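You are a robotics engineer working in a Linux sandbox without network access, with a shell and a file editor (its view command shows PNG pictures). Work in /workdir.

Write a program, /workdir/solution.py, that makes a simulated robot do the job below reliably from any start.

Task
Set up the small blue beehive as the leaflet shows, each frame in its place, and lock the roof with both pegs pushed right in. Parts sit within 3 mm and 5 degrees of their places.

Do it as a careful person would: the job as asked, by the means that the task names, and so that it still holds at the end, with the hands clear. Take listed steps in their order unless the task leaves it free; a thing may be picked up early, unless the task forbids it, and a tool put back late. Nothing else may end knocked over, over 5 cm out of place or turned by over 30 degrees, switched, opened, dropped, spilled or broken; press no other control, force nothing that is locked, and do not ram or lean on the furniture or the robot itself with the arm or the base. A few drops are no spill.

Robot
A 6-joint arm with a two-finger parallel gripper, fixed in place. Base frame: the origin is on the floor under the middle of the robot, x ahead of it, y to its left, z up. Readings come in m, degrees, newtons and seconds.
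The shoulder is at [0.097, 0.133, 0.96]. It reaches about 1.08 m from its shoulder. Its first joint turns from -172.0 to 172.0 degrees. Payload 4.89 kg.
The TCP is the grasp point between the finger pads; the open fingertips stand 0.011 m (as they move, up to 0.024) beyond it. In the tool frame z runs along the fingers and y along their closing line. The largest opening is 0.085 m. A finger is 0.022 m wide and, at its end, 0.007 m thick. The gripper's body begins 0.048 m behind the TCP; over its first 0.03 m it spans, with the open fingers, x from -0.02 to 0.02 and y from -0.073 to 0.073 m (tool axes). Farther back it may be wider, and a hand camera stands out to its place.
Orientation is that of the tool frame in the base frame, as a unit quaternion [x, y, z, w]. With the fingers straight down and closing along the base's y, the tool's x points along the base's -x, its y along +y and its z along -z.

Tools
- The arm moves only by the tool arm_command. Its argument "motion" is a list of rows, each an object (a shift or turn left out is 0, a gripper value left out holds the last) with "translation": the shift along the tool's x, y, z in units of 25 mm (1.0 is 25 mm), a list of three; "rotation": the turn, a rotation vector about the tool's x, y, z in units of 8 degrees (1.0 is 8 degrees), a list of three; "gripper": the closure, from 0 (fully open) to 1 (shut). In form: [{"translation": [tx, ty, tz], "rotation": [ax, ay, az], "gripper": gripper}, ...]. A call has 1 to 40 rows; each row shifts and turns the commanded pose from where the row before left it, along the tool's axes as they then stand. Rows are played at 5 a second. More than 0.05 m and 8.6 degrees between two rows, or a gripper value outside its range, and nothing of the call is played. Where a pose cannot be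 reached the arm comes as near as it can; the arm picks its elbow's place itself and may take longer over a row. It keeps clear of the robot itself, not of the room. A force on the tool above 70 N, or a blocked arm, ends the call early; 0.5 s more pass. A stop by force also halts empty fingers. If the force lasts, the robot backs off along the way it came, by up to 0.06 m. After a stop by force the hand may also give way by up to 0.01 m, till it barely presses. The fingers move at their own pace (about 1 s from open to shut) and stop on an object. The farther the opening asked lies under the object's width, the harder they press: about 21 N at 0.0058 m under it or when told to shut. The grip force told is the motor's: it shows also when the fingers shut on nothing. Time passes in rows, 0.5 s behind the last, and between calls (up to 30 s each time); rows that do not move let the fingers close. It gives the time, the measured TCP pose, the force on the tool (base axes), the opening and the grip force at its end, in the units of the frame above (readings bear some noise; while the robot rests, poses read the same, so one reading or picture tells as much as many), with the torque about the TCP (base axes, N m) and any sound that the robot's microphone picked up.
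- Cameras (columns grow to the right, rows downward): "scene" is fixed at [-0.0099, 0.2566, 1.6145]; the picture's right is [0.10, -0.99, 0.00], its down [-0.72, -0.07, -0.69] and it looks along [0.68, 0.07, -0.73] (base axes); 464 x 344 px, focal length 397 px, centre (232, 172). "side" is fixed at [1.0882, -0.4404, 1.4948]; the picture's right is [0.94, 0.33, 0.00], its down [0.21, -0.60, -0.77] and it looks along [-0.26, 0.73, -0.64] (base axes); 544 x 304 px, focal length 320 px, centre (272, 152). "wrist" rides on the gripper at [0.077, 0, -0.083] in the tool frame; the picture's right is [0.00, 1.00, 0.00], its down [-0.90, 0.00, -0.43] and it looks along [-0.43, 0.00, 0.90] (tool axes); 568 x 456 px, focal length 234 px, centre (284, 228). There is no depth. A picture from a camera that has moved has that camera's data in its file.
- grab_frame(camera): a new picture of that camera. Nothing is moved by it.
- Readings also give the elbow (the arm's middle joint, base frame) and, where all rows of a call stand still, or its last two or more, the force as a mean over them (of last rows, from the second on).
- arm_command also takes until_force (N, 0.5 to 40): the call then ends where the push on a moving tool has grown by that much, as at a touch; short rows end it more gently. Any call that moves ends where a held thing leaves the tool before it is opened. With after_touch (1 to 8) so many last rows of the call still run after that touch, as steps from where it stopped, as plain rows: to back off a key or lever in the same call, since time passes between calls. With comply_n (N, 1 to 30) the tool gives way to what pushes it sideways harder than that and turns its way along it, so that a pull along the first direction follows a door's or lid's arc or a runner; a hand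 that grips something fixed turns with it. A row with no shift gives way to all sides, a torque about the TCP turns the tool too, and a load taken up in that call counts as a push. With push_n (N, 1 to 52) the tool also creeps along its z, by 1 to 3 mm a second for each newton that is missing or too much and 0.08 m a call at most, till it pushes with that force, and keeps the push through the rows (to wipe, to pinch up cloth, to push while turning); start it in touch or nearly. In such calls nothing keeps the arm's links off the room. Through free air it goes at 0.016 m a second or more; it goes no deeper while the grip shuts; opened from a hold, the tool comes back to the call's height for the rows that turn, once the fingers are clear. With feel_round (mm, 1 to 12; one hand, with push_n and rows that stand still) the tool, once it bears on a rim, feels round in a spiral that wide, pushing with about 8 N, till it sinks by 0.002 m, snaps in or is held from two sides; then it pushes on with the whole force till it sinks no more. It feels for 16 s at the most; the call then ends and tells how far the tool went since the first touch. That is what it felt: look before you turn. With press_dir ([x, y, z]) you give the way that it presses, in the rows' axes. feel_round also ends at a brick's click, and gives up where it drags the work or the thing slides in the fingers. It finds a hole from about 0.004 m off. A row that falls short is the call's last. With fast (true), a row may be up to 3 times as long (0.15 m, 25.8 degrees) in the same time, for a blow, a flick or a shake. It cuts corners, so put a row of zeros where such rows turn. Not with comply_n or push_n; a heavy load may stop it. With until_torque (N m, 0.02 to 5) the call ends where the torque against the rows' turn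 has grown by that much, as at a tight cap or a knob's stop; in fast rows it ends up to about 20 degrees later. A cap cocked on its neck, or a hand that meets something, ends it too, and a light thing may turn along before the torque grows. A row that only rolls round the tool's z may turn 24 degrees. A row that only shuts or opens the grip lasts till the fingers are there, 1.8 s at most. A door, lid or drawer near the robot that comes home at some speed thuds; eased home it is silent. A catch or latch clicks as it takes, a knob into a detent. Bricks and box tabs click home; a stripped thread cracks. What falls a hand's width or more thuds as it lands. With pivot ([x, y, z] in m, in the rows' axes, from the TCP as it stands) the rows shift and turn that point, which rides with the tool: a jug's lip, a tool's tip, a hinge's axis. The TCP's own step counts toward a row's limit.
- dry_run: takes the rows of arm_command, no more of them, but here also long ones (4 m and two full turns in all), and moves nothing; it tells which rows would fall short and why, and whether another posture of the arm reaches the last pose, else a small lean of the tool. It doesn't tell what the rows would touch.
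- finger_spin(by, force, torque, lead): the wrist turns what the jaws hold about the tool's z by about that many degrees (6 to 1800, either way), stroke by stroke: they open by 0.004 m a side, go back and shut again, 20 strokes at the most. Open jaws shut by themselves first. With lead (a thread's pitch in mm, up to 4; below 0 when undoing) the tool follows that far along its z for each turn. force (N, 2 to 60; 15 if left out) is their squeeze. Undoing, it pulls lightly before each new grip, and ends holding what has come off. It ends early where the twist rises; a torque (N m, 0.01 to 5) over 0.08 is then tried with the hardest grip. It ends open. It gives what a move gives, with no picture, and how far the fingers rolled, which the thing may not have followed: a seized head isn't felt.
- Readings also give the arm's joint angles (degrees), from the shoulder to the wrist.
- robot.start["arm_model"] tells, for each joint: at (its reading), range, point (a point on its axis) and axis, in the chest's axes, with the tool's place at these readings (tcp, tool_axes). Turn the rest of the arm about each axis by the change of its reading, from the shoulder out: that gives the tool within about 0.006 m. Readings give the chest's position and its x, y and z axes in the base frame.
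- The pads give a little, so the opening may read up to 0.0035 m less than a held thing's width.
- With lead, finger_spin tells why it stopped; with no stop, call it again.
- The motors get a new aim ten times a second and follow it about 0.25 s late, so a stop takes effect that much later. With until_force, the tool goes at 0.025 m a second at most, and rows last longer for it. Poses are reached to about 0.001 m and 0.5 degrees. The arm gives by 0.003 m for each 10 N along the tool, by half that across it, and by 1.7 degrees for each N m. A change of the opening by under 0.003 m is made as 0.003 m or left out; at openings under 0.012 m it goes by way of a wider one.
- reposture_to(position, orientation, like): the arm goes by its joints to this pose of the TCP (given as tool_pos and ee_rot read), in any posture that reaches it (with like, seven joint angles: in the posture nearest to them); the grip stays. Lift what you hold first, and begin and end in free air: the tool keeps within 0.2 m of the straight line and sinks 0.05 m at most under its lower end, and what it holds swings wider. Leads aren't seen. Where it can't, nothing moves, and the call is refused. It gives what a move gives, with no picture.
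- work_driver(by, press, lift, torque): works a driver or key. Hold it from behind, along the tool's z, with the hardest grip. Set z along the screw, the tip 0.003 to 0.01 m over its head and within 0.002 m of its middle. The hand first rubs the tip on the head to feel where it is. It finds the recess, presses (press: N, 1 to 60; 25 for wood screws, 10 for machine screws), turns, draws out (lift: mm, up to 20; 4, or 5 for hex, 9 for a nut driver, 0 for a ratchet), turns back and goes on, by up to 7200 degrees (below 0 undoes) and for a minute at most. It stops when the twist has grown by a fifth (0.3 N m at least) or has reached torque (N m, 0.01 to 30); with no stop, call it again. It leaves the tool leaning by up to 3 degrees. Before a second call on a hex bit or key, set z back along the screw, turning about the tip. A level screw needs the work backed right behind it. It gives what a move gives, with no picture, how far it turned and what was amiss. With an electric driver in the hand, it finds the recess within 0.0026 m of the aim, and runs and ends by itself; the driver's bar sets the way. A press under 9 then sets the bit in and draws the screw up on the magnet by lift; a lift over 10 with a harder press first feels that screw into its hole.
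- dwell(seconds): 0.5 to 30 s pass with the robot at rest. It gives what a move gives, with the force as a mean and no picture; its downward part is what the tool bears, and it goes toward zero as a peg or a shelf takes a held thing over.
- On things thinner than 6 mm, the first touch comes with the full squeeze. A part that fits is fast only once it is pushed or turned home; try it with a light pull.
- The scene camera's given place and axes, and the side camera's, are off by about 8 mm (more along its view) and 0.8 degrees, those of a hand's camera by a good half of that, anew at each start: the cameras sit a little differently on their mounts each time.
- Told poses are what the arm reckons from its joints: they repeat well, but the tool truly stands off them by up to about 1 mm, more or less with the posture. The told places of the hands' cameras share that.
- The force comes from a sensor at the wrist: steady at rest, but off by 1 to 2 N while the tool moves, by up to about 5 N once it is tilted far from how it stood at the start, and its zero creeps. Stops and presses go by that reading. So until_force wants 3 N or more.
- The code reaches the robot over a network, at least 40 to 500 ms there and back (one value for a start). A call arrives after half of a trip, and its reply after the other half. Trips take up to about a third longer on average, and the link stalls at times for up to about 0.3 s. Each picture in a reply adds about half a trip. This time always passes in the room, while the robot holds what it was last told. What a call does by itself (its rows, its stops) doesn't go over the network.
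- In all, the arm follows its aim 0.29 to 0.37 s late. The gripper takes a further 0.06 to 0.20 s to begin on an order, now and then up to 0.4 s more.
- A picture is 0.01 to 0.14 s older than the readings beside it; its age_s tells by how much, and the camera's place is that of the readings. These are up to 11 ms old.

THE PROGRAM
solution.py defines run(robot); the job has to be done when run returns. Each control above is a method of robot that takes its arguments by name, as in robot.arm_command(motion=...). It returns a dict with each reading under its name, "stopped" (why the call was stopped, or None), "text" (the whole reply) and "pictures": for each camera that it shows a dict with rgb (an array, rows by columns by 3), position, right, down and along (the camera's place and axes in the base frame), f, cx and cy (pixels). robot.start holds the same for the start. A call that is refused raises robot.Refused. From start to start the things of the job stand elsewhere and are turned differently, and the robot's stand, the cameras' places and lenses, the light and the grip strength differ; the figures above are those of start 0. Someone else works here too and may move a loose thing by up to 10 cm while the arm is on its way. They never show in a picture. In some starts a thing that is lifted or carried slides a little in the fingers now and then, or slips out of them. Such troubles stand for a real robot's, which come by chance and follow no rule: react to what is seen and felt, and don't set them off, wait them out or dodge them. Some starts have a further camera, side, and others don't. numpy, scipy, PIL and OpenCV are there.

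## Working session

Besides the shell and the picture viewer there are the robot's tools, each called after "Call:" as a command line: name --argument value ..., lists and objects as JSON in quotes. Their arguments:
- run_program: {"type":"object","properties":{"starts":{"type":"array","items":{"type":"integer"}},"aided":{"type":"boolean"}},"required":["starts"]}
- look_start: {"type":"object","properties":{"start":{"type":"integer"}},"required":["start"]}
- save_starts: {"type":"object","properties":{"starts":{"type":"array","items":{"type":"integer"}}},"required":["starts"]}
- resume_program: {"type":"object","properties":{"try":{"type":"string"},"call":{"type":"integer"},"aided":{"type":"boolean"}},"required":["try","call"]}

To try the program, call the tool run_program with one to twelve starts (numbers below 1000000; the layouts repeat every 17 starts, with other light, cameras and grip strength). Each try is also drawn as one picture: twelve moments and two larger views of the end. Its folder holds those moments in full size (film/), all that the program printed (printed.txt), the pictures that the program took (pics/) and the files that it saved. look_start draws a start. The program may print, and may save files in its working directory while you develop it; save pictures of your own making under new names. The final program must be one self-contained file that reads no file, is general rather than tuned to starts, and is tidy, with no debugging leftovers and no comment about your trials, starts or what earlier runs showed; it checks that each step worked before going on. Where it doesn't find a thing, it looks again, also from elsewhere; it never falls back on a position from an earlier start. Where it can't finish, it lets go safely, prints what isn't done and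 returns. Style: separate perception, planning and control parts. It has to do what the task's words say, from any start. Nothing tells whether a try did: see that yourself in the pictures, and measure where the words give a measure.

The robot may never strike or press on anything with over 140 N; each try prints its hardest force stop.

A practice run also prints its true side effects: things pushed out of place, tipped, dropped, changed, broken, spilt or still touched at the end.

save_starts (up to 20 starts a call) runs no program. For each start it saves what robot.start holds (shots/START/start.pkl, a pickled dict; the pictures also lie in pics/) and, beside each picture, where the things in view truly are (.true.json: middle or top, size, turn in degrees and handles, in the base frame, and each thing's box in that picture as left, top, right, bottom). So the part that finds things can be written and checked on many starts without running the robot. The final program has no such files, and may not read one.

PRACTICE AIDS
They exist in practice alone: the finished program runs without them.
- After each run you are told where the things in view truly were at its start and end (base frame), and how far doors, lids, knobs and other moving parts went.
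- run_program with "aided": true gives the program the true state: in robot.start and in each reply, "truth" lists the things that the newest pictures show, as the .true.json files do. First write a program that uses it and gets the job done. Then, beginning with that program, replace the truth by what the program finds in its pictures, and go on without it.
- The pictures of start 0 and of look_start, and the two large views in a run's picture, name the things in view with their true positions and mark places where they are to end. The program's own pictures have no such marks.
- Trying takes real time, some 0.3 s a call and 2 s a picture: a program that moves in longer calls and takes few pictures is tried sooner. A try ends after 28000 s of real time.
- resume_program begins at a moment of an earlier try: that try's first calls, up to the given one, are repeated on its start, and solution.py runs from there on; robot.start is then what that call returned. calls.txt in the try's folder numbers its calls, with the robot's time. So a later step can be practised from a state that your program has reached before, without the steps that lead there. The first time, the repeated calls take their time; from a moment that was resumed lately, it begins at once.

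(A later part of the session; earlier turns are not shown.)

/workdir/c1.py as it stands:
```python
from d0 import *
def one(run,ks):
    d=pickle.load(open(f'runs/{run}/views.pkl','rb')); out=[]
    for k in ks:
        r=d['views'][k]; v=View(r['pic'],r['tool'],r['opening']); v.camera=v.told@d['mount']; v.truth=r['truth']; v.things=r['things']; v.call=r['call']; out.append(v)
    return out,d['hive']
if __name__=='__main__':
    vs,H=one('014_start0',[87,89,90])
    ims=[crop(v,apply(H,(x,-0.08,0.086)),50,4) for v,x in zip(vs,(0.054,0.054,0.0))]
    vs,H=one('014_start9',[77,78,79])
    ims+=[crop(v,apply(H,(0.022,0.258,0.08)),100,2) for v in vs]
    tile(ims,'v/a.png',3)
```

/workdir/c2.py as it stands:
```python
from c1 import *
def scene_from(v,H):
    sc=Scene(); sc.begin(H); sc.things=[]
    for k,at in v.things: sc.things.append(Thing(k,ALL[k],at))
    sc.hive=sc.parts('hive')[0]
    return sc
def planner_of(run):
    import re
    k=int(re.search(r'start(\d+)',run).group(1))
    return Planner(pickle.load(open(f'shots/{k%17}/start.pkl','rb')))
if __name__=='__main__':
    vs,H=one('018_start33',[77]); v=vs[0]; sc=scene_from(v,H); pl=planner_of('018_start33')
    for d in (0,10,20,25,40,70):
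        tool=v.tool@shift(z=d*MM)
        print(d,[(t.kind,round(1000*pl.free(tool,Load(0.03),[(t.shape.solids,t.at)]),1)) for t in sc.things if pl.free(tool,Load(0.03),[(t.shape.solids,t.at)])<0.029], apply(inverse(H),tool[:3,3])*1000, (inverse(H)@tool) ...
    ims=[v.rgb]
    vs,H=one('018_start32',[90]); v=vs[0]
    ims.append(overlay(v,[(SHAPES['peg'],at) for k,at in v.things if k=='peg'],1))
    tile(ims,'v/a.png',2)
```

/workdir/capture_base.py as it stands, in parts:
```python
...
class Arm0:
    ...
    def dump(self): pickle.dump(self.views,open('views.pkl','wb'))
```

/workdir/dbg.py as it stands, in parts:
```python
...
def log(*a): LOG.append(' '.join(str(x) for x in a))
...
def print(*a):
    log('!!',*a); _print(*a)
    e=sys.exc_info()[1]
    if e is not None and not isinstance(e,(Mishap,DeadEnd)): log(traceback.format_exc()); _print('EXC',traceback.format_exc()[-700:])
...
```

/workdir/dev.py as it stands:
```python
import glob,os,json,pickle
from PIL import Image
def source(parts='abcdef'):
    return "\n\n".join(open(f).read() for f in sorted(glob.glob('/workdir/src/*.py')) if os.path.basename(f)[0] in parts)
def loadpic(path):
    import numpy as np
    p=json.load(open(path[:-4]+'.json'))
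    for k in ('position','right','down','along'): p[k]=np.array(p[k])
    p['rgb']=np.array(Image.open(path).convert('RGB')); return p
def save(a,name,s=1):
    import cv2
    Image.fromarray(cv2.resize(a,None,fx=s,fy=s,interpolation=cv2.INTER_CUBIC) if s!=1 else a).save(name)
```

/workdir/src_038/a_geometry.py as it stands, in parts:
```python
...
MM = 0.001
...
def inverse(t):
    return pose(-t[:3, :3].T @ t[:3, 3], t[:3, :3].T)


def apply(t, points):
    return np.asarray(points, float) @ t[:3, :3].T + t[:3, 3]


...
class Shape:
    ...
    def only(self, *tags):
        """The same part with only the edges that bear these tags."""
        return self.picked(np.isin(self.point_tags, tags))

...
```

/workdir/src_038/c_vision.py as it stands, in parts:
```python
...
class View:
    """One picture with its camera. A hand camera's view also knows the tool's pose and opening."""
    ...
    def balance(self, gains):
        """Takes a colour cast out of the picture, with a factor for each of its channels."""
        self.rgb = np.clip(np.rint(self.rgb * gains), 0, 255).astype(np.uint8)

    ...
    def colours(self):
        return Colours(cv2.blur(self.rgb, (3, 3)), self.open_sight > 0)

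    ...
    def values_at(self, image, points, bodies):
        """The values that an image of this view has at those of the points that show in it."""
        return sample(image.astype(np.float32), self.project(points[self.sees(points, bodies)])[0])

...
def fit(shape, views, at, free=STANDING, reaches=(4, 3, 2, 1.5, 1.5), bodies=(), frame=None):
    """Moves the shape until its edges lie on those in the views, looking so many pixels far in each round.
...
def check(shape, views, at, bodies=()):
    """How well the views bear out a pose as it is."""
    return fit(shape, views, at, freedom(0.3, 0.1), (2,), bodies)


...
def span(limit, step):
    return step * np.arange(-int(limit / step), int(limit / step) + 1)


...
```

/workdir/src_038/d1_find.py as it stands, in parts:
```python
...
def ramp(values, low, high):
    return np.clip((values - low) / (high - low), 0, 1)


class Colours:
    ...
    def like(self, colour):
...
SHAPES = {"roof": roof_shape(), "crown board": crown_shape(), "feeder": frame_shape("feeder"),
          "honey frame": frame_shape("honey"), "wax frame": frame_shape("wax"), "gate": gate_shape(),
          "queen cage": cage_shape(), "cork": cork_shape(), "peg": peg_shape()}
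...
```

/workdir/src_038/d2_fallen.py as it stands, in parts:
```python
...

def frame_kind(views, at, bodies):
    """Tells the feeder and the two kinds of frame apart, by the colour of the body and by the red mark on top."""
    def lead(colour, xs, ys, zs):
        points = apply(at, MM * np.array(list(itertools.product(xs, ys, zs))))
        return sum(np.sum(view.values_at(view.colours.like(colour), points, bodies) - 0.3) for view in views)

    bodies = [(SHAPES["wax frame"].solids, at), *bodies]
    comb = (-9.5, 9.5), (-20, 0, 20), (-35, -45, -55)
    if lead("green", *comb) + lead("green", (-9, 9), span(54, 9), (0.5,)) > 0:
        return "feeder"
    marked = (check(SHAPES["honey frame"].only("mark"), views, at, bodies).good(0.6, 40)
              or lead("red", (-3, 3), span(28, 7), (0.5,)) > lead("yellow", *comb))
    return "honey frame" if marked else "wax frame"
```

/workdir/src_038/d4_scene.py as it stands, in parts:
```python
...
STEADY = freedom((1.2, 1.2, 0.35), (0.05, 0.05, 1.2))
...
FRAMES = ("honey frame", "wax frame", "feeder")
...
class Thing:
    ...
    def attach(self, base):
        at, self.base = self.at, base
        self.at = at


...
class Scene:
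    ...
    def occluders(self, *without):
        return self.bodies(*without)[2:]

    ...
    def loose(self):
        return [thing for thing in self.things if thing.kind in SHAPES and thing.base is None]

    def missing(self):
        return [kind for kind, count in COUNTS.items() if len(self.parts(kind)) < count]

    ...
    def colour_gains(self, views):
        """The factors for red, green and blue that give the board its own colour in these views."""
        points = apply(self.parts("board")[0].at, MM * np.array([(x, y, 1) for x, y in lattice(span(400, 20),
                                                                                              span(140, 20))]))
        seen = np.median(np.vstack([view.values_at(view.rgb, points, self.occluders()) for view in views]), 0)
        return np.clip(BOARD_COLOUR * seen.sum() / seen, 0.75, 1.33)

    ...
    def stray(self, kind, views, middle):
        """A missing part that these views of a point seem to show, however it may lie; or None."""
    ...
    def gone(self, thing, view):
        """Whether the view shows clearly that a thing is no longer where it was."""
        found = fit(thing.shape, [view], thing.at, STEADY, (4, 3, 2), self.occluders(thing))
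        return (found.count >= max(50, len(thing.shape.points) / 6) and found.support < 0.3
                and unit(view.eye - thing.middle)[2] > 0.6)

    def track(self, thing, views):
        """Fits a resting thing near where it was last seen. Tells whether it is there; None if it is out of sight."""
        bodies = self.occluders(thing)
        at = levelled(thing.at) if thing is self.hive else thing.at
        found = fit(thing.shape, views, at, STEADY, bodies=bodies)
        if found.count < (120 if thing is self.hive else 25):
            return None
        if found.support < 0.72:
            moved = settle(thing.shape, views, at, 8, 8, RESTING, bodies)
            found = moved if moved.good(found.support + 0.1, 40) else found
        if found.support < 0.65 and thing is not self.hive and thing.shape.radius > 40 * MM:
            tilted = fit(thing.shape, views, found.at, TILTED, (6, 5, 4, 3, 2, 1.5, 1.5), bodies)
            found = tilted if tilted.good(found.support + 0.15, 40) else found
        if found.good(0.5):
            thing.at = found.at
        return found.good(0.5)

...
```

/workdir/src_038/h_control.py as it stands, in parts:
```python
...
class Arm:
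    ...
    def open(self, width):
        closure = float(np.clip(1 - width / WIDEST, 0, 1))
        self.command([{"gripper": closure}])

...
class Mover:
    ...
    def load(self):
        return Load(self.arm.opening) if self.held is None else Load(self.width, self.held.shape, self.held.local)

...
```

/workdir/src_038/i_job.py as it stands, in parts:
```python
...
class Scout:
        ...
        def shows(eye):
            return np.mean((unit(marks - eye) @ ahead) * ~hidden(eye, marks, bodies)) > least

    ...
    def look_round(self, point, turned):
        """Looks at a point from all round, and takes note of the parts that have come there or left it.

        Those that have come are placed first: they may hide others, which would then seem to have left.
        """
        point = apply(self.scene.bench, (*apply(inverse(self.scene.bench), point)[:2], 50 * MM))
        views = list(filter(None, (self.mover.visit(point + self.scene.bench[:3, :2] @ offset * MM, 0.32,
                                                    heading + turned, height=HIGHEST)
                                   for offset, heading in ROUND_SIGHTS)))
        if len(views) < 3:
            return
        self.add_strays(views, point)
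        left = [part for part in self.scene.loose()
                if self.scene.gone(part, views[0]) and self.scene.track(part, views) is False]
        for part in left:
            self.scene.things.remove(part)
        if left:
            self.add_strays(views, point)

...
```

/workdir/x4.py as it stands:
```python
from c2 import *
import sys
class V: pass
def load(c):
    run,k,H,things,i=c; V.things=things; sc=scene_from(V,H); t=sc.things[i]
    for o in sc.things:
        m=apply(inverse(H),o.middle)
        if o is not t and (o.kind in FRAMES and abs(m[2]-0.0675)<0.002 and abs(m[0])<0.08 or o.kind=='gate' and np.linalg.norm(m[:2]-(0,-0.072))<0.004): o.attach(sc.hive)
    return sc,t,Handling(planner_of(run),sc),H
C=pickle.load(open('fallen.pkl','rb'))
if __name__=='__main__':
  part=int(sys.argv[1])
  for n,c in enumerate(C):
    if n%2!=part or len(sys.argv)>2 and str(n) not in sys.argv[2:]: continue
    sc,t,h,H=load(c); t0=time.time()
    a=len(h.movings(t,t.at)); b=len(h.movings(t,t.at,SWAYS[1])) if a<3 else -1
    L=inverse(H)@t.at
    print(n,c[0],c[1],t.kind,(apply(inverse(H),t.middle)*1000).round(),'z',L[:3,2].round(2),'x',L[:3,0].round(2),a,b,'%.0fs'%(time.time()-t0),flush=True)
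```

```bash
cd /workdir && cat > u19.py <<'E'
import pickle,numpy as np,cv2
R=sum((pickle.load(open(f'u18_{k}.pkl','rb')) for k in (0,1)),[])
print(len(R), 'wrong', [(r['run'],r['k'],r['kind'],r['fk'],r['err'] and round(r['err'])) for r in R if r['fk']!=r['kind']])
np.set_printoptions(precision=2,suppress=True,linewidth=160)
for kind in ('honey frame','wax frame'):
    S=[r for r in R if r['kind']==kind and (r['err'] or 0)<5]
    W=[r for r in S if len(r['wide'])>=15]
    m=np.array([np.median(r['wide'],0) for r in W]); print(kind,len(S),len(W))
    for q in (0,2,10,50,90,98,100): print(q,np.percentile(m,q,axis=0), np.percentile(m[:,0]/m[:,1],q).round(2))
    T=[r for r in S if len(r['top'])>=10]; m=np.array([np.mean(r['top'],0) for r in T]); print('top',len(T))
    for q in (0,2,10,50,90,98,100): print(q,np.percentile(m,q,axis=0))
    M=np.array([r['mark'][0] for r in S if r['mark'][1]>=40]); print('mark',len(M),np.percentile(M,(0,2,10,50,90,98,100)))
im=np.full((700,900,3),255,np.uint8)
for r in R:
    if r['kind']=='feeder' or len(r['wide'])<15 or (r['err'] or 0)>5: continue
    a,b,l=np.median(r['wide'],0)[:3]
    cv2.circle(im,(int(100+a*30),int(690-b*18)),3 if r['up']>0.99 else 6,(0,0,255) if r['kind'][0]=='h' else (200,120,0),1 if l<0.6 else -1)
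cv2.imwrite('v/a.png',im)
E
python u19.py
```

```text
725 wrong [('019_start49', 31, 'honey frame', 'wax frame', None), ('019_start48', 105, 'wax frame', 'honey frame', None), ('031_start0', 101, 'honey frame', 'wax frame', 1), ('031_start2', 56, 'wax frame', 'honey frame', 51)]
honey frame 295 212
0 [-7.62 -8.89  0.1   0.    0.    0.  ] -1.92
2 [-5.06 -6.49  0.11  0.    0.    0.  ] 0.15
10 [7.14 4.67 0.13 0.   0.   0.  ] 0.82
50 [14.92 10.12  0.22  0.    0.    0.  ] 1.45
90 [22.94 16.2   0.56  0.    0.    0.  ] 2.15
98 [25.52 20.3   0.89  0.06  0.32  0.  ] 2.7
100 [26.87 27.59  1.08  0.35  0.99  1.  ] 6.1
top 291
0 [5.56 1.96 0.36 0.   0.   0.  ]
2 [20.37  3.29  0.48  0.23  0.    0.  ]
10 [28.3   4.75  0.57  0.84  0.    0.  ]
50 [32.94  7.27  0.69  0.99  0.    0.  ]
90 [36.52 10.8   0.8   1.    0.    0.  ]
98 [39.98 14.62  0.91  1.    0.    0.  ]
100 [43.28 15.85  1.27  1.    0.03  0.09]
mark 288 [0.6  0.84 0.95 1.   1.   1.   1.  ]
wax frame 281 249
0 [-0.45  1.41  0.16  0.    0.    0.  ] -0.32
2 [3.43 5.72 0.17 0.   0.   0.  ] 0.4
10 [6.26 8.81 0.2  0.   0.   0.  ] 0.44
50 [ 9.76 13.68  0.41  0.    0.21  0.  ] 0.71
90 [14.98 22.26  0.8   0.    1.    0.  ] 1.14
98 [16.67 24.37  1.25  0.    1.    0.  ] 1.5
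100 [19.3  25.54  1.54  0.    1.    0.  ] 1.84
top 274
0 [ 2.1  -1.08  0.28  0.    0.    0.  ]
2 [5.15 2.91 0.66 0.   0.   0.  ]
10 [7.15 5.62 0.95 0.   0.   0.  ]
50 [8.6  7.58 1.09 0.   0.   0.  ]
90 [9.83 9.2  1.19 0.   0.   0.  ]
98 [11.67 11.37  1.33  0.    0.    0.  ]
100 [15.1  12.36  1.67  0.01  0.1   0.02]
mark 273 [0.   0.   0.   0.   0.02 0.33 0.62]
```

View /workdir/v/a.png

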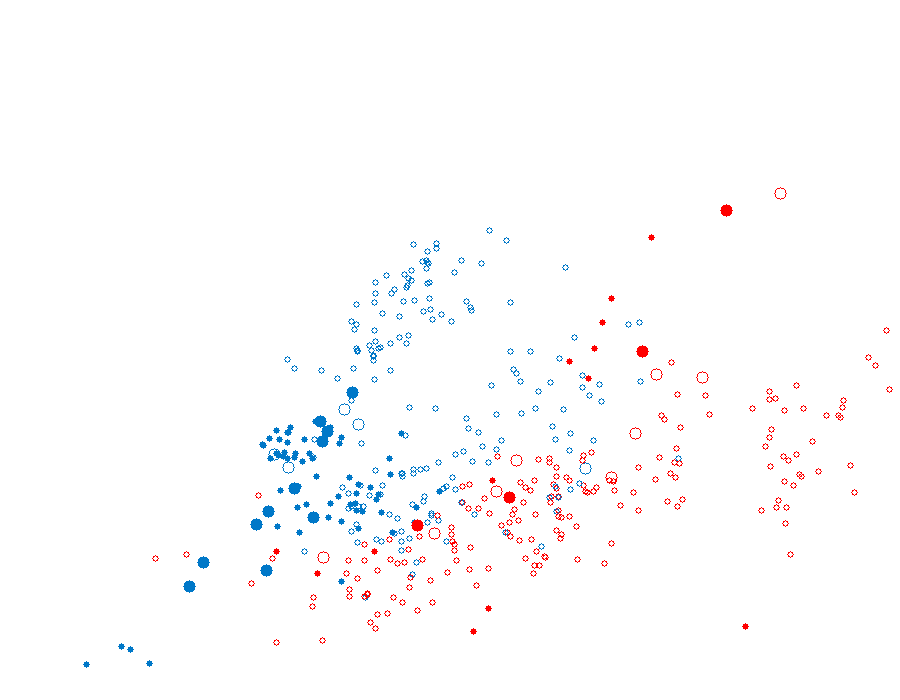

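```bash
cd /workdir && cat >> u19.py <<'E'
print()
for r in sorted(R,key=lambda r:r['kind']):
    if r['kind']!='feeder' and (r['up']<0.99 or r['fk']!=r['kind'] or (r['kind'][0]=='w' and r['mark'][0]>0.3) or (r['kind'][0]=='h' and len(r['top'])>5 and r['top'][:,3].mean()<0.4)):
        f=lambda a:(len(a),np.median(a,0)[:3].round(1).tolist(),a[:,3:5].mean(0).round(2).tolist()) if len(a) else None
        print(r['run'],r['k'],r['kind'][:3],r['fk'][:3],r['err'] and round(r['err']),'up %.2f'%r['up'],'mark %.2f/%d'%r['mark'],'top',f(r['top']),'comb',f(r['wide']))
E
python u19.py | sed -n '/^$/,$p' | sed -E 's/([0-9]\.[0-9]{2})[0-9]+/\1/g'
```

```text
019_start49 31 hon wax None up -0.01 mark 0.00/0 top (18, [5.59, 2.20, 1.0], [0.0, 0.0]) comb (156, [20.89, 26.60, 0.80], [0.0, 0.70])
019_start49 47 hon hon None up 0.15 mark 1.00/101 top (36, [15.19, 2.29, 1.20], [0.0, 0.0]) comb (138, [13.69, 10.69, 0.69], [0.0, 0.15])
019_start49 63 hon hon None up 0.86 mark 1.00/263 top (84, [39.20, 13.30, 0.5], [1.0, 0.0]) comb (140, [18.10, 18.79, 0.69], [0.00, 0.37])
021_start62 52 hon hon 2 up 0.83 mark 0.99/275 top (90, [27.39, 5.30, 0.89], [0.86, 0.0]) comb (136, [13.19, 11.0, 0.5], [0.0, 0.0])
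023_start64 40 hon hon 2 up 0.85 mark 0.99/234 top (75, [19.89, 2.5, 1.0], [0.14, 0.0]) comb (128, [13.89, 12.80, 0.60], [0.0, 0.25])
031_start3 28 hon hon 2 up 0.99 mark 1.00/224 top (71, [36.79, 10.10, 0.5], [0.99, 0.0]) comb (126, [18.60, 17.5, 0.40], [0.0, 0.01])
031_start5 19 hon hon 3 up 0.99 mark 1.00/239 top (78, [32.90, 7.0, 0.69], [0.95, 0.0]) comb (121, [17.89, 14.30, 0.20], [0.00, 0.02])
019_start50 42 hon hon None up 1.00 mark 0.78/125 top (38, [20.39, 1.20, 1.0], [0.36, 0.0]) comb None
020_start54 24 hon hon 2 up 0.97 mark 1.00/221 top (71, [36.70, 8.39, 0.60], [0.98, 0.0]) comb (88, [11.10, 8.69, 0.40], [0.00, 0.0])
020_start54 34 hon hon 1 up 0.97 mark 1.00/255 top (76, [34.0, 6.59, 0.60], [1.0, 0.0]) comb (160, [7.40, 7.40, 0.10], [0.0, 0.01])
020_start54 63 hon hon 2 up 0.79 mark 0.99/280 top (90, [24.79, 4.09, 0.89], [0.62, 0.0]) comb (77, [10.60, 9.10, 0.60], [0.0, 0.0])
020_start56 45 hon hon 1 up 0.73 mark 1.00/236 top (74, [22.70, 3.90, 0.89], [0.37, 0.0]) comb (145, [22.70, 27.60, 0.5], [0.0, 0.56])
020_start62 24 hon hon 2 up 0.96 mark 0.97/218 top (69, [37.09, 8.30, 0.60], [1.0, 0.0]) comb (54, [20.10, 17.39, 0.40], [0.0, 0.0])
026_start102 16 hon hon 1 up 1.00 mark 0.99/168 top (54, [20.79, 2.5, 0.80], [0.25, 0.0]) comb (7, [-3.70, 8.0, 0.30], [0.0, 0.0])
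026_start102 26 hon hon 1 up 1.00 mark 1.00/99 top (36, [20.0, 2.29, 0.80], [0.15, 0.0]) comb (7, [-3.29, 6.0, 0.30], [0.0, 0.0])
031_start0 101 hon wax 1 up 1.00 mark 1.00/39 top (11, [6.30, 11.60, 0.60], [0.18, 0.01]) comb (12, [7.5, 8.19, 0.10], [0.0, 0.05])
031_start10 69 hon hon 0 up 1.00 mark 0.85/101 top (32, [7.40, 5.80, 0.89], [0.0, 0.0]) comb (93, [10.69, 7.30, 0.40], [0.00, 0.07])
031_start6 18 hon hon 1 up 0.98 mark 1.00/224 top (71, [32.90, 5.69, 0.69], [0.97, 0.0]) comb (70, [17.10, 11.80, 0.30], [0.00, 0.0])
019_start49 87 wax wax None up 0.15 mark 0.04/53 top (27, [4.19, 2.09, 1.5], [0.0, 0.0]) comb (152, [8.10, 15.60, 0.40], [0.0, 0.80])
021_start55 44 wax wax 2 up 0.90 mark 0.00/243 top (77, [8.30, 7.0, 1.20], [0.0, 0.0]) comb (95, [5.80, 13.10, 0.40], [0.0, 0.44])
021_start62 71 wax wax 2 up 0.12 mark 0.00/0 top (31, [15.19, 10.10, 0.20], [0.00, 0.0]) comb (164, [7.59, 14.30, 0.60], [0.0, 0.74])
023_start68 48 wax wax 1 up 0.93 mark 0.00/239 top (80, [9.5, 8.19, 1.10], [0.0, 0.0]) comb (133, [8.60, 14.69, 0.5], [0.0, 0.75])
031_start11 68 wax wax 1 up 0.02 mark 0.54/52 top (4, [9.0, 8.5, 0.5], [0.0, 0.0]) comb (152, [7.40, 13.80, 0.80], [0.0, 0.67])
031_start5 55 wax wax 1 up 0.80 mark 0.00/231 top (75, [3.5, 1.39, 1.5], [0.0, 0.0]) comb (129, [5.59, 9.89, 0.69], [0.0, 0.18])
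031_start9 30 wax wax 1 up 1.00 mark 0.41/56 top (18, [7.90, 6.69, 1.20], [0.0, 0.0]) comb None
039_start13 61 wax wax 2 up 0.18 mark 0.54/224 top (90, [13.10, 12.39, 0.60], [0.0, 0.0]) comb (175, [3.40, 7.09, 1.29], [0.0, 0.0])
019_start48 105 wax hon None up 0.02 mark 0.62/251 top (80, [11.0, 9.89, 0.5], [0.0, 0.0]) comb (155, [7.30, 14.89, 0.69], [0.0, 0.87])
020_start58 61 wax wax 2 up 0.03 mark 0.59/56 top (41, [9.60, 6.19, 0.89], [0.0, 0.0]) comb (142, [3.0, 5.69, 1.29], [0.0, 0.0])
021_start52 60 wax wax 1 up 1.00 mark 0.39/61 top (18, [10.19, 12.19, 0.5], [0.0, 0.10]) comb (6, [4.40, 9.30, 0.20], [0.0, 0.20])
021_start57 54 wax wax 1 up 0.77 mark 0.00/224 top (72, [4.19, 2.29, 1.39], [0.0, 0.0]) comb (82, [7.09, 9.60, 0.89], [0.0, 0.02])
023_start73 68 wax wax 1 up 0.70 mark 0.00/264 top (82, [3.0, 1.70, 1.5], [0.0, 0.0]) comb (145, [5.19, 9.19, 1.10], [0.0, 0.10])
031_start0 33 wax wax 0 up 0.91 mark 0.00/278 top (90, [11.19, 9.80, 1.0], [0.0, 0.0]) comb (150, [6.30, 12.39, 0.60], [0.0, 0.33])
031_start0 43 wax wax 0 up 0.91 mark 0.00/192 top (60, [11.69, 10.89, 1.0], [0.0, 0.0]) comb (66, [16.20, 12.30, 0.40], [0.0, 0.0])
031_start0 62 wax wax 0 up 0.15 mark 0.00/0 top None comb (175, [8.39, 16.5, 0.69], [0.0, 0.98])
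031_start2 56 wax hon 51 up 0.80 mark 1.00/237 top (75, [8.69, 1.39, 1.39], [0.0, 0.0]) comb (121, [22.29, 20.79, 0.60], [0.0, 0.15])
031_start4 63 wax wax 1 up -0.64 mark 0.00/0 top None comb (146, [6.5, 11.19, 0.89], [0.0, 0.34])
031_start8 73 wax wax 0 up 1.00 mark 0.45/31 top (18, [8.0, 11.60, 0.60], [0.0, 0.02]) comb (1, [-4.40, 7.0, 1.0], [0.0, 0.0])
039_start21 94 wax wax 1 up 0.80 mark 0.00/218 top (69, [2.0, -1.20, 1.70], [0.0, 0.0]) comb (82, [5.59, 6.69, 1.10], [0.0, 0.02])
```

```bash
cd /workdir && cat > u20.py <<'E'
import pickle,numpy as np
R=sum((pickle.load(open(f'u18_{k}.pkl','rb')) for k in (0,1)),[])
out=[]
for r in R:
    if r['kind']=='feeder': continue
    s,c=r['mark']; red=r['top'][:,3]; comb=r['wide'][:,0]
    v=np.clip(4*(s-0.75),-1.5,1)*min(1,c/60)+3*red.sum()/max(len(red),20)+np.clip((comb-9.7)/3,-1,1).sum()/max(len(comb),100)
    out.append((round(v*(1 if r['kind'][0]=='h' else -1),2),r['run'],r['k'],r['kind'],r['err'] and round(r['err']),r['mark'],len(red),len(comb)))
for o in sorted(out,key=lambda o:o[0])[:16]: print(o)
E
python u20.py
cat > u21.py <<'E'
from c2 import *
import re,sys
rows=[]
files=sorted(glob.glob('runs/02[0-7]_*/log.txt')+glob.glob('runs/03[19]_*/log.txt'))
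for f in files[int(sys.argv[1])::2]:
    run=f.split('/')[1]; T=open(f).read()
    ev=re.findall(r'stray (.*?) v\[([\d, ]+)\] near \[\s*(\S+)\s+(\S+)\s*\]',T)[:8]
    if not ev: continue
    try: d=pickle.load(open(f'runs/{run}/views.pkl','rb'))
    except Exception: continue
    if d['views'][-1]['truth'] is None: continue
    def V(k):
        r=d['views'][k]; v=View(r['pic'],r['tool'],r['opening']); v.camera=v.told@d['mount']; v.truth=r['truth']; v.things=r['things']; return v
    seen=set(); H=d['hive']
    for kind,ks,x,y in ev:
        if ks in seen: continue
        seen.add(ks); ks=[int(k) for k in ks.split(',')]
        if ks[-1]+4>=len(d['views']): continue
        views=[V(k) for k in ks]; point=apply(H,(float(x)*MM,float(y)*MM,0.05))
        sc=scene_from(views[-1],H)
        for t in sc.things:
            if t.kind not in SHAPES or np.linalg.norm(t.middle-point)>0.2 or np.linalg.norm(t.middle-sc.hive.middle)<0.11: continue
            b=sc.occluders(t); c=fit(t.shape,views,t.at,STEADY,bodies=b)
            os_=[o for v in views for o in v.truth if KIND.get(o['name'])==t.kind]
            err=min([np.linalg.norm(np.array(o['centre'])-t.middle)*1000 for o in os_],default=-1)
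            rows.append((round(c.support,2),c.count,t.kind,run,ks[0],round(err),sc.gone(t,views[0]),round(1000*np.linalg.norm(t.middle-point))))
pickle.dump(rows,open(f'u21_{sys.argv[1]}.pkl','wb'))
E
time (python u21.py 0 & python u21.py 1; wait); python -c "
import pickle
R=sum((pickle.load(open(f'u21_{k}.pkl','rb')) for k in (0,1)),[]); print(len(R))
for r in sorted(R):
    if r[0]<0.75 or r[5]>8 : print(r)"
```

```text
(np.float64(-1.99), '031_start2', 56, 'wax frame', 51, (1.0, 237), 75, 121)
(np.float64(-0.08), '021_start52', 41, 'honey frame', 1, (0.375, 8), 0, 24)
(np.float64(0.05), '020_start58', 56, 'honey frame', 1, (0.603112840466926, 257), 82, 139)
(np.float64(0.38), '031_start0', 62, 'wax frame', 0, (0.0, 0), 0, 175)
(np.float64(0.38), '031_start4', 92, 'wax frame', 2, (0.0, 15), 2, 0)
(np.float64(0.48), '020_start58', 61, 'wax frame', 1, (0.1111111111111111, 18), 2, 5)
(np.float64(0.52), '020_start59', 104, 'wax frame', 1, (0.0, 21), 4, 0)
(np.float64(0.53), '031_start2', 30, 'wax frame', 0, (0.0, 246), 77, 122)
(np.float64(0.54), '031_start2', 19, 'wax frame', 0, (0.0, 248), 78, 123)
(np.float64(0.56), '039_start20', 24, 'wax frame', 1, (0.0, 190), 61, 133)
(np.float64(0.56), '039_start12', 29, 'wax frame', 2, (0.0, 180), 58, 103)
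(np.float64(0.57), '021_start62', 82, 'wax frame', 2, (0.0, 14), 3, 98)
(np.float64(0.57), '020_start56', 35, 'wax frame', 1, (0.0, 254), 85, 106)
(np.float64(0.58), '031_start2', 19, 'wax frame', 1, (0.0, 216), 71, 134)
(np.float64(0.58), '031_start2', 30, 'wax frame', 1, (0.0, 220), 73, 134)
(np.float64(0.59), '026_start102', 31, 'wax frame', 1, (0.0, 259), 84, 137)
478
(0.03, 459, 'peg', '021_start52', 107, 4, False, 105)
(0.25, 672, 'feeder', '020_start62', 24, 15, np.True_, 127)
(0.32, 972, 'wax frame', '039_start13', 31, 100, False, 106)
(0.35, 841, 'wax frame', '039_start12', 29, 45, False, 70)
(0.36, 826, 'wax frame', '031_start2', 56, 0, np.True_, 71)
(0.37, 722, 'feeder', '020_start54', 24, 7, False, 127)
(0.39, 852, 'wax frame', '039_start12', 34, 45, False, 174)
(0.4, 619, 'wax frame', '039_start12', 24, 45, False, 23)
(0.43, 858, 'wax frame', '021_start62', 52, 4, False, 174)
(0.45, 704, 'wax frame', '031_start0', 18, 50, False, 13)
(0.48, 711, 'feeder', '020_start56', 30, 1, False, 118)
(0.48, 764, 'wax frame', '021_start62', 47, 4, False, 71)
(0.49, 703, 'wax frame', '021_start62', 42, 4, False, 13)
(0.51, 466, 'wax frame', '031_start4', 28, 17, False, 30)
(0.52, 753, 'feeder', '031_start6', 18, 4, False, 103)
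(0.55, 906, 'wax frame', '031_start4', 18, 3, False, 90)
(0.56, 593, 'feeder', '039_start13', 77, 5, False, 69)
(0.56, 684, 'wax frame', '039_start12', 39, 45, False, 193)
(0.57, 526, 'feeder', '020_start56', 45, 1, False, 178)
(0.57, 618, 'peg', '039_start18', 39, 2, False, 183)
(0.58, 617, 'wax frame', '031_start11', 35, 1, False, 21)
(0.58, 790, 'wax frame', '039_start19', 42, 1, False, 44)
(0.58, 853, 'wax frame', '021_start59', 31, 1, False, 71)
(0.59, 948, 'wax frame', '031_start4', 18, 2, False, 93)
(0.6, 650, 'peg', '039_start18', 71, 2, False, 161)
(0.6, 696, 'peg', '039_start21', 69, 2, False, 123)
(0.61, 869, 'wax frame', '021_start59', 41, 1, False, 174)
(0.61, 873, 'wax frame', '020_start59', 40, 1, False, 70)
(0.62, 672, 'peg', '020_start59', 50, 2, False, 140)
(0.63, 689, 'feeder', '039_start13', 82, 5, False, 81)
(0.64, 571, 'peg', '024_start85', 102, 0, False, 51)
(0.64, 1058, 'wax frame', '039_start21', 42, 1, False, 140)
(0.65, 356, 'cork', '024_start85', 77, 0, False, 103)
(0.65, 495, 'peg', '024_start85', 77, 0, False, 198)
(0.65, 616, 'peg', '039_start14', 90, 1, False, 169)
(0.65, 896, 'wax frame', '020_start59', 45, 1, False, 174)
(0.65, 977, 'wax frame', '020_start54', 34, 1, False, 92)
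(0.66, 538, 'peg', '021_start54', 29, 1, False, 134)
(0.66, 638, 'peg', '039_start18', 116, 1, False, 102)
(0.66, 647, 'feeder', '021_start55', 44, 1, False, 178)
(0.66, 667, 'peg', '021_start52', 60, 2, False, 172)
(0.66, 672, 'peg', '021_start59', 46, 2, False, 140)
(0.66, 718, 'feeder', '021_start59', 41, 1, False, 179)
(0.66, 772, 'wax frame', '039_start21', 42, 1, False, 44)
(0.66, 1035, 'honey frame', '031_start4', 18, 2, False, 48)
(0.66, 1418, 'crown board', '020_start59', 83, 1, False, 195)
(0.67, 522, 'peg', '039_start18', 18, 2, False, 118)
(0.67, 566, 'peg', '020_start52', 18, 1, False, 190)
(0.67, 649, 'peg', '021_start54', 24, 1, False, 102)
(0.67, 701, 'feeder', '039_start19', 42, 1, False, 135)
(0.67, 865, 'wax frame', '020_start54', 34, 1, False, 92)
(0.68, 571, 'peg', '024_start85', 67, 0, False, 51)
(0.68, 613, 'peg', '021_start54', 19, 1, False, 75)
(0.68, 799, 'wax frame', '039_start15', 31, 1, False, 54)
(0.68, 1047, 'wax frame', '020_start60', 66, 2, False, 130)
(0.68, 1129, 'honey frame', '020_start59', 45, 1, False, 198)
(0.69, 469, 'peg', '039_start20', 86, 1, False, 118)
(0.69, 485, 'peg', '024_start94', 113, 1, False, 104)
(0.69, 586, 'peg', '039_start14', 90, 1, False, 85)
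(0.69, 619, 'peg', '039_start22', 118, 3, False, 174)
(0.69, 621, 'peg', '024_start85', 102, 1, False, 113)
(0.69, 621, 'peg', '039_start14', 60, 1, False, 160)
(0.69, 831, 'wax frame', '023_start73', 45, 2, False, 48)
(0.69, 862, 'wax frame', '020_start54', 24, 1, False, 36)
(0.7, 445, 'feeder', '039_start13', 87, 5, False, 179)
(0.7, 597, 'peg', '039_start20', 46, 1, False, 192)
(0.7, 621, 'peg', '024_start85', 67, 1, False, 113)
(0.7, 632, 'peg', '020_start59', 26, 2, False, 115)
(0.7, 700, 'feeder', '020_start56', 35, 1, False, 82)
(0.7, 759, 'feeder', '031_start4', 28, 2, False, 62)
(0.7, 793, 'feeder', '020_start59', 40, 1, False, 81)
(0.7, 793, 'feeder', '021_start59', 31, 1, False, 81)
(0.7, 1250, 'honey frame', '020_start54', 34, 1, False, 28)
(0.71, 589, 'peg', '039_start23', 157, 1, False, 84)
(0.71, 621, 'peg', '024_start85', 62, 1, False, 151)
(0.71, 624, 'queen cage', '039_start21', 18, 1, False, 163)
(0.71, 1121, 'honey frame', '021_start59', 41, 1, False, 198)
(0.71, 1243, 'honey frame', '021_start59', 31, 1, False, 117)
(0.72, 544, 'peg', '039_start14', 29, 1, False, 155)
(0.72, 564, 'peg', '024_start85', 62, 0, False, 94)
(0.72, 632, 'peg', '021_start59', 26, 2, False, 115)
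(0.72, 760, 'feeder', '031_start4', 46, 2, False, 92)
(0.72, 791, 'wax frame', '023_start68', 31, 2, False, 45)
(0.72, 791, 'wax frame', '039_start22', 23, 3, False, 42)
(0.72, 1249, 'honey frame', '020_start59', 40, 1, False, 117)
(0.72, 1513, 'crown board', '021_start55', 103, 1, False, 177)
(0.73, 529, 'peg', '039_start18', 71, 1, False, 166)
(0.73, 537, 'peg', '039_start20', 102, 1, False, 106)
(0.73, 547, 'peg', '024_start85', 97, 0, False, 92)
(0.73, 673, 'peg', '021_start62', 82, 2, False, 116)
(0.73, 721, 'feeder', '020_start59', 45, 1, False, 179)
(0.73, 802, 'feeder', '039_start21', 94, 1, False, 68)
(0.73, 1498, 'crown board', '039_start21', 94, 1, False, 196)
(0.74, 491, 'peg', '039_start20', 102, 1, False, 154)
(0.74, 599, 'peg', '039_start18', 39, 1, False, 171)
(0.74, 631, 'peg', '039_start12', 49, 1, False, 186)
(0.74, 638, 'peg', '021_start54', 29, 1, False, 62)
(0.74, 685, 'peg', '021_start54', 108, 1, False, 159)
(0.74, 721, 'wax frame', '031_start11', 18, 1, False, 46)
(0.74, 772, 'queen cage', '039_start18', 18, 1, False, 199)
(0.74, 819, 'wax frame', '039_start20', 24, 1, False, 47)
(0.74, 871, 'honey frame', '031_start4', 46, 2, False, 138)
(0.74, 1007, 'wax frame', '039_start13', 31, 1, False, 79)
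(0.88, 888, 'wax frame', '031_start2', 69, 51, False, 177)
real	0m27.633s
user	0m43.532s
sys	0m3.185s
```

```bash
cd /workdir && python - <<'E'
import re
p='src/d2_fallen.py'; s=open(p).read()
i=s.index('def frame_kind')
s=s[:i]+'''def frame_kind(views, at, bodies):
    """Tells the feeder and the two kinds of frame apart: by the colour of the body, and by the outline and the colour
    of the red mark on top. Each sign counts less where little of it shows."""
    def seen(image_of, *grid):
        points = apply(at, MM * np.array(list(itertools.product(*grid))))
        return np.concatenate([view.values_at(image_of(view.colours), points, bodies) for view in views])

    bodies = [(SHAPES["wax frame"].solids, at), *bodies]
    comb, rim = ((-9.5, 9.5), span(20, 10), span(10, 10) - 45), ((-9, 9), span(54, 9), (0.5,))
    if sum(np.sum(seen(lambda colours: colours.like("green"), *grid) - 0.3) for grid in (comb, rim)) > 0:
        return "feeder"
    outline = check(SHAPES["honey frame"].only("mark"), views, at, bodies)
    red = seen(lambda colours: colours.like("red"), (-3, 3), span(28, 7), (0.5,))
    amber = seen(lambda colours: ramp(colours.redder, 6.7, 12.7) * 2 - 1, *comb)
    honey = (np.clip(4 * outline.support - 3, -1.5, 1) * min(1, outline.count / 60)
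             + 3 * red.sum() / max(len(red), 20) + amber.sum() / max(len(amber), 45))
    return "honey frame" if honey > 0 else "wax frame"
'''
open(p,'w').write(s)
p='src/d4_scene.py'; s=open(p).read()
s=s.replace('''    def track(self, thing, views):
''','''    def has_left(self, thing, views, point):
        """Whether views from all round a point show that a loose part is no longer where it was. While another part
        is missing, a poor fit is enough: that one may have knocked it away and lie in its stead."""
        if self.missing() and np.linalg.norm(thing.middle - point) < 0.2:
            found = fit(thing.shape, views, thing.at, STEADY, bodies=self.occluders(thing))
            if found.count >= 400 and found.support < 0.47:
                return True
        return self.gone(thing, views[0]) and self.track(thing, views) is False

    def track(self, thing, views):
''',1)
open(p,'w').write(s)
p='src/i_job.py'; s=open(p).read()
s=s.replace('''        left = [part for part in self.scene.loose()
                if self.scene.gone(part, views[0]) and self.scene.track(part, views) is False]
''','''        left = [part for part in self.scene.loose() if self.scene.has_left(part, views, point)]
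''',1)
open(p,'w').write(s)
E
grep -n "def span" -A4 src/a_geometry.py; grep -n '"yellow"' src/*.py | cut -c1-140
time (python u18.py 0 & python u18.py 1; wait); python u19.py | head -1
cat > w12.py <<'E'
from c2 import *
for run,ks,pt in (('039_start12',range(24,29),(-0.16,0.03,0.05)),('039_start13',range(77,82),(-0.32,-0.022,0.05))):
    vs,H=one(run,ks); sc=scene_from(vs[0],H); point=apply(H,pt)
    for o in sc.things:
        m=apply(inverse(H),o.middle)
        if (o.kind in FRAMES and abs(m[2]-0.0675)<0.002 and abs(m[0])<0.08 or o.kind=='gate' and np.linalg.norm(m[:2]-(0,-0.072))<0.004): o.attach(sc.hive)
    sv,_=one(run,range(7,16)); g=sc.colour_gains(sv)
    for v in vs: v.balance(g)
    def strays():
        for kind in sc.missing():
            p=sc.stray(kind,vs,point); print(' stray',kind,p and (apply(inverse(H),p.middle)*1000).round())
            if p: sc.things.append(p)
    strays()
    left=[p for p in sc.loose() if sc.has_left(p,vs,point)]; print(' left',[p.kind for p in left])
    for p in left: sc.things.remove(p)
    if left: strays()
E
python w12.py; grep -n "DROP\|stray" runs/039_start12/log.txt | head -12 | cut -c1-150; grep -n "DROP\|stray" runs/039_start13/log.txt | head -20 | cut -c1-150; cat mk.py; cat mk2.py
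```

```text
src/d1_find.py:25:            "yellow": lambda: ramp(yellower - redder, 1, 6) * ramp(yellower, 11, 15) * ramp(redder, -2, 3),
src/d1_find.py:134:BODY_COLOURS = {"feeder": "green", "gate": "yellow", "queen cage": "pink", "roof": "grey", "peg": "brown"}
725 wrong [('020_start58', 56, 'honey frame', 'wax frame', 1), ('021_start52', 41, 'honey frame', 'wax frame', 1), ('031_start2', 56, 'wax frame', 'honey frame', 51)]
 stray honey frame None
 left ['wax frame']
 stray honey frame [-199.   35.   61.]
 stray wax frame None
 stray wax frame [-331.   25.   43.]
 left []
30:DROP honey frame row 12 of 20 w 0.0
33:   stray honey frame v[24, 25, 26, 27, 28] near [-206.   29.] None
34:   stray honey frame v[29, 30, 31, 32, 33] near [-220.   90.] None
35:   stray honey frame v[34, 35, 36, 37, 38] near [-220. -140.] None
36:   stray honey frame v[39, 40, 41, 42, 43] near [-0. 90.] None
37:   stray honey frame v[44, 45, 46, 47, 48] near [-440.   90.] None
38:   stray honey frame v[49, 50, 51, 52, 53] near [   0. -140.] [ 52. 107.  31.] tilt 125
40:   stray honey frame v[57, 58, 59, 60, 61] near [-440. -140.] None
41:   stray honey frame v[62, 63, 64, 65, 66] near [220.  90.] None
42:   stray honey frame v[67, 68, 69, 70, 71] near [ 220. -140.] None
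43:   stray honey frame v[72, 73, 74, 75, 76] near [440.  90.] None
44:   stray honey frame v[77, 78, 79, 80, 81] near [ 440. -140.] None
50:DROP honey frame row 11 of 30 w 0.0
53:   stray honey frame v[31, 32, 33, 34, 35] near [-262.   39.] [-343.   33.   59.] tilt 0
79:   stray wax frame v[46, 47, 48, 49, 50] near [-367.   30.] None
80:   stray wax frame v[51, 52, 53, 54, 55] near [-440.   90.] None
81:   stray wax frame v[56, 57, 58, 59, 60] near [-220.   90.] None
82:   stray wax frame v[61, 62, 63, 64, 65] near [-440. -140.] [-455.   39.    6.] tilt 80
112:DROP wax frame row 27 of 56 w 0.0
115:   stray wax frame v[77, 78, 79, 80, 81] near [-320.  -22.] None
116:   stray wax frame v[82, 83, 84, 85, 86] near [-220.   90.] None
117:   stray wax frame v[87, 88, 89, 90, 91] near [-220. -140.] None
118:   stray wax frame v[92, 93, 94, 95, 96] near [-440.   90.] None
119:   stray wax frame v[97, 98, 99, 100, 101] near [-440. -140.] None
120:   stray wax frame v[102, 103, 104, 105, 106] near [ 0. 90.] None
121:   stray wax frame v[107, 108, 109, 110, 111] near [   0. -140.] None
122:   stray wax frame v[112, 113, 114, 115, 116] near [220.  90.] None
123:   stray wax frame v[117, 118, 119, 120, 121] near [ 220. -140.] None
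124:   stray wax frame v[122, 123, 124, 125, 126] near [440.  90.] None
125:   stray wax frame v[127, 128, 129, 130, 131] near [ 440. -140.] None
127:   stray wax frame v[132, 133, 134, 135, 136] near [  0. -17.] None
128:   stray wax frame v[137, 138, 139, 140, 141] near [ 0. 90.] [-15.   7. 114.] tilt 77
"""dev: build a solution.py that resumes with a given scene:  make(run, scene, body)"""
import pickle,base64,numpy as np,re
from dev import source
def make(run,sc,mount,placed,body):
    st=pickle.load(open(f"shots/{run.split('start')[1]}/start.pkl",'rb'))
    st={k:v for k,v in st.items() if k!='pictures'}|{'pictures':{'wrist':{k:v for k,v in st['pictures']['wrist'].items() if k!='rgb'}}}
    def plain(o):
        if isinstance(o,dict): return {k:plain(v) for k,v in o.items()}
        if isinstance(o,(list,tuple,np.ndarray)): return [plain(v) for v in o]
        return o.item() if isinstance(o,np.generic) else o
    data=plain(dict(start=st,bench=sc.bench,mount=mount,things=[(t.kind,t.at,t.base is not None) for t in sc.things],placed=placed))
    s=source('abcdefghi')+open('dbg.py').read()+f'\nDATA={data!r}\n'+'''
def run(robot):
    global JOB
    spy=Spy(robot); spy.start=DATA['start']; JOB=job=Job(spy); arm=job.mover.arm
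    arm.note(robot.start); arm.aim=arm.at; arm.mount=np.array(DATA['mount']); sc=job.scene; sc.begin(np.array(DATA['bench'])); sc.things=[]
    ALL=dict(SHAPES,hive=HIVE,board=BOARD,rack=RACK,holder=HOLDER)
    sc.things=[Thing(k,ALL[k],np.array(at)) for k,at,b in DATA['things']]; sc.hive=sc.parts('hive')[0]
    for t,(k,at,b) in zip(sc.things,DATA['things']):
        if b: t.attach(sc.hive)
    for n in DATA['placed']:
        st=job.steps[n]; st.part=min(sc.parts(st.kind),key=lambda t:np.linalg.norm((t.at-sc.hive.at@st.place)[:3,3]))
    try: trial(job,arm,job.mover,job.scout,job.fitter,sc,sc.bench)
    except Exception: _print(traceback.format_exc()[-1200:])
    open('log.txt','w').write('\\n'.join(LOG)+'\\n')
    pickle.dump(dict(views=VIEWS,hive=JOB.scene.bench,mount=JOB.mover.arm.mount),open('views.pkl','wb'))
def trial(job,arm,mover,scout,fitter,sc,H):
'''+body
    compile(s,'solution.py','exec'); open('solution.py','w').write(s)
"""dev: one solution.py that resumes several earlier tries; python mk2.py 55 75 ..."""
from x4 import *
from dev import source
def plain(o):
    if isinstance(o,dict): return {k:plain(v) for k,v in o.items()}
    if isinstance(o,(list,tuple,np.ndarray)): return [plain(v) for v in o]
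    return o.item() if isinstance(o,np.generic) else o
ALLD=[]
for n in map(int,sys.argv[1:]):
    run,k=C[n][:2]; sc,t,h,H=load(C[n]); D=pickle.load(open(f'runs/{run}/views.pkl','rb')); r=D['views'][k-1]
    st=pickle.load(open(f"shots/{run.split('start')[1]}/start.pkl",'rb'))
    st={k:v for k,v in st.items() if k not in('pictures','text')}|{'pictures':{'wrist':{k:v for k,v in st['pictures']['wrist'].items() if k!='rgb'}}}
    ALLD.append(plain(dict(start=st,tool=r['tool'][:3,3],bench=H,mount=D['mount'],things=[(o.kind,o.at,o.base is not None) for o in sc.things])))
    print(n,run,'call',r['call'],[(o.kind,(apply(inverse(H),o.middle)*1000).round().tolist()) for o in sc.things if o.kind in FRAMES])
s=source('abcdefghi')+open('dbg.py').read()+f'\nALLD={ALLD!r}\n'+'''
def run(robot):
    global JOB
    DATA=min(ALLD,key=lambda d:np.linalg.norm(np.array(d['tool'])-robot.start['tool_pos']))
    spy=Spy(robot); spy.start=DATA['start']; JOB=job=Job(spy); arm=job.mover.arm
    arm.note(robot.start); arm.aim=arm.at; arm.mount=np.array(DATA['mount']); sc=job.scene; sc.begin(np.array(DATA['bench'])); sc.things=[]
    ALL=dict(SHAPES,hive=HIVE,board=BOARD,rack=RACK,holder=HOLDER)
    sc.things=[Thing(k,ALL[k],np.array(at)) for k,at,b in DATA['things']]; sc.hive=sc.parts('hive')[0]
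    job.steps=job.steps[1:6]; job.lock=lambda: (job.recheck(job.steps,job.scout.check_hive()),setattr(job,'locked',True))
    for t,(k,at,b) in zip(sc.things,DATA['things']):
        if b:
            t.attach(sc.hive)
            for st in job.steps:
                if st.kind==k and st.met_by(t.local): st.part=t
    try: job.run()
    except Exception: _print(traceback.format_exc()[-1200:])
    open('log.txt','w').write('\\n'.join(LOG)+'\\n')
    pickle.dump(dict(views=VIEWS,hive=JOB.scene.bench,mount=JOB.mover.arm.mount),open('views.pkl','wb'))
'''
compile(s,'solution.py','exec'); open('solution.py','w').write(s)
real	1m40.010s
user	3m8.012s
sys	0m2.589s
Exception ignored on flushing sys.stdout:
BrokenPipeError: [Errno 32] Broken pipe
```

```bash
cd /workdir && python - <<'E'
import pickle
C=pickle.load(open('fallen.pkl','rb')); n=len(C)
for run,k in (('039_start12',24),('039_start13',77)):
    D=pickle.load(open(f'runs/{run}/views.pkl','rb')); C.append((run,k+1,D['hive'],D['views'][k]['things'],0))
pickle.dump(C,open('fallen.pkl','wb')); print(n,n+1)
open('/tmp/n','w').write(f'{n} {n+1}')
E
python mk2.py $(cat /tmp/n)
```

```text
77 78
77 039_start12 call 67 [('feeder', [-275.0, 31.0, 55.0]), ('honey frame', [-321.0, 30.0, 55.0]), ('wax frame', [-183.0, 30.0, 55.0]), ('wax frame', [-367.0, 30.0, 55.0])]
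78 039_start13 call 204 [('feeder', [-275.0, 30.0, 54.0]), ('honey frame', [-72.0, -0.0, 67.0]), ('wax frame', [-36.0, -0.0, 67.0]), ('honey frame', [35.0, -0.0, 68.0])]
```

Call:
resume_program --try "039_start12" --call 67 --aided true

```text
start 12: the program ran to its end; ended at 1357 s after 348 calls; force stops 0; side effects: none; picture: runs/040_start12/film.png
truly, at the start (base frame, m): red-marked honey frame middle [0.289, 0.623, 0.806], turned -45.0 degrees; pale wax frame middle [0.387, 0.525, 0.806], turned -45.0 degrees; pale wax frame middle [0.257, 0.656, 0.806], turned -45.0 degrees; red-marked honey frame middle [0.354, 0.558, 0.806], turned -45.0 degrees; frame feeder middle [0.322, 0.59, 0.806], turned -45.0 degrees; entrance gate middle [0.607, 0.065, 0.778], turned -45.0 degrees; crown board middle [0.221, 0.465, 0.766], turned -35.0 degrees; queen cage middle [0.665, -0.047, 0.779], turned -96.0 degrees; cork bung middle [0.572, 0.026, 0.763], turned 115.0 degrees; hive roof middle [0.67, 0.185, 0.811], turned -55.0 degrees; roof peg middle [0.448, 0.202, 0.76], turned 34.0 degrees; roof peg middle [0.508, 0.133, 0.76], turned -45.0 degrees
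truly, at the end (base frame, m): red-marked honey frame middle [0.521, 0.349, 0.819], turned -45.0 degrees; pale wax frame middle [0.388, 0.529, 0.762], turned -41.0 degrees; pale wax frame middle [0.257, 0.656, 0.806], turned -45.0 degrees; red-marked honey frame middle [0.444, 0.426, 0.819], turned -46.0 degrees; frame feeder middle [0.322, 0.59, 0.806], turned -45.0 degrees; entrance gate middle [0.444, 0.324, 0.79], turned -45.0 degrees; crown board middle [0.221, 0.465, 0.766], turned -35.0 degrees; queen cage middle [0.665, -0.047, 0.779], turned -96.0 degrees; cork bung middle [0.572, 0.026, 0.763], turned 115.0 degrees; hive roof middle [0.67, 0.185, 0.811], turned -55.0 degrees; roof peg middle [0.448, 0.202, 0.76], turned 34.0 degrees; roof peg middle [0.508, 0.133, 0.76], turned -45.0 degrees; hive body middle [0.483, 0.363, 0.81], turned -45.0 degrees; hive board middle [0.456, 0.336, 0.791], turned -45.0 degrees
gave up (the wax frame was not found); not done: wax frame in slot 2, wax frame in slot 3, feeder in slot 5, pegs pushed right in
```

Call:
resume_program --try "039_start13" --call 204 --aided true

```text
start 13: the program ran to its end; ended at 1360 s after 218 calls; force stops 0; side effects: none; picture: runs/041_start13/film.png
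truly, at the start (base frame, m): red-marked honey frame middle [0.395, 0.658, 0.806], turned -45.0 degrees; pale wax frame middle [0.493, 0.561, 0.806], turned -45.0 degrees; pale wax frame middle [0.363, 0.691, 0.806], turned -45.0 degrees; red-marked honey frame middle [0.46, 0.593, 0.806], turned -45.0 degrees; frame feeder middle [0.428, 0.626, 0.806], turned -45.0 degrees; entrance gate middle [0.713, 0.101, 0.778], turned -45.0 degrees; crown board middle [0.247, 0.55, 0.766], turned 109.0 degrees; queen cage middle [0.559, 0.148, 0.779], turned 85.0 degrees; cork bung middle [0.689, 0.068, 0.763], turned -121.0 degrees; hive roof middle [0.85, 0.26, 0.811], turned -93.0 degrees; roof peg middle [0.52, 0.191, 0.76], turned -98.0 degrees; roof peg middle [0.627, 0.175, 0.76], turned -60.0 degrees; hive body middle [0.589, 0.399, 0.81], turned -45.0 degrees; hive board middle [0.562, 0.371, 0.791], turned -45.0 degrees
truly, at the end (base frame, m): red-marked honey frame middle [0.626, 0.386, 0.819], turned -45.0 degrees; pale wax frame middle [0.575, 0.436, 0.819], turned -45.0 degrees; pale wax frame middle [0.601, 0.41, 0.819], turned 135.0 degrees; red-marked honey frame middle [0.55, 0.461, 0.819], turned -45.0 degrees; frame feeder middle [0.652, 0.359, 0.819], turned -45.0 degrees; entrance gate middle [0.551, 0.359, 0.79], turned -44.0 degrees; crown board middle [0.247, 0.55, 0.766], turned 109.0 degrees; queen cage middle [0.559, 0.148, 0.779], turned 85.0 degrees; cork bung middle [0.689, 0.068, 0.763], turned -121.0 degrees; hive roof middle [0.85, 0.26, 0.811], turned -93.0 degrees; roof peg middle [0.52, 0.191, 0.76], turned -98.0 degrees; roof peg middle [0.627, 0.175, 0.76], turned -60.0 degrees; hive body middle [0.589, 0.399, 0.81], turned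 -45.0 degrees; hive board middle [0.562, 0.371, 0.791], turned -45.0 degrees
wax frame in slot 3: the hand cannot get at the wax frame
the hive is set up and locked
```

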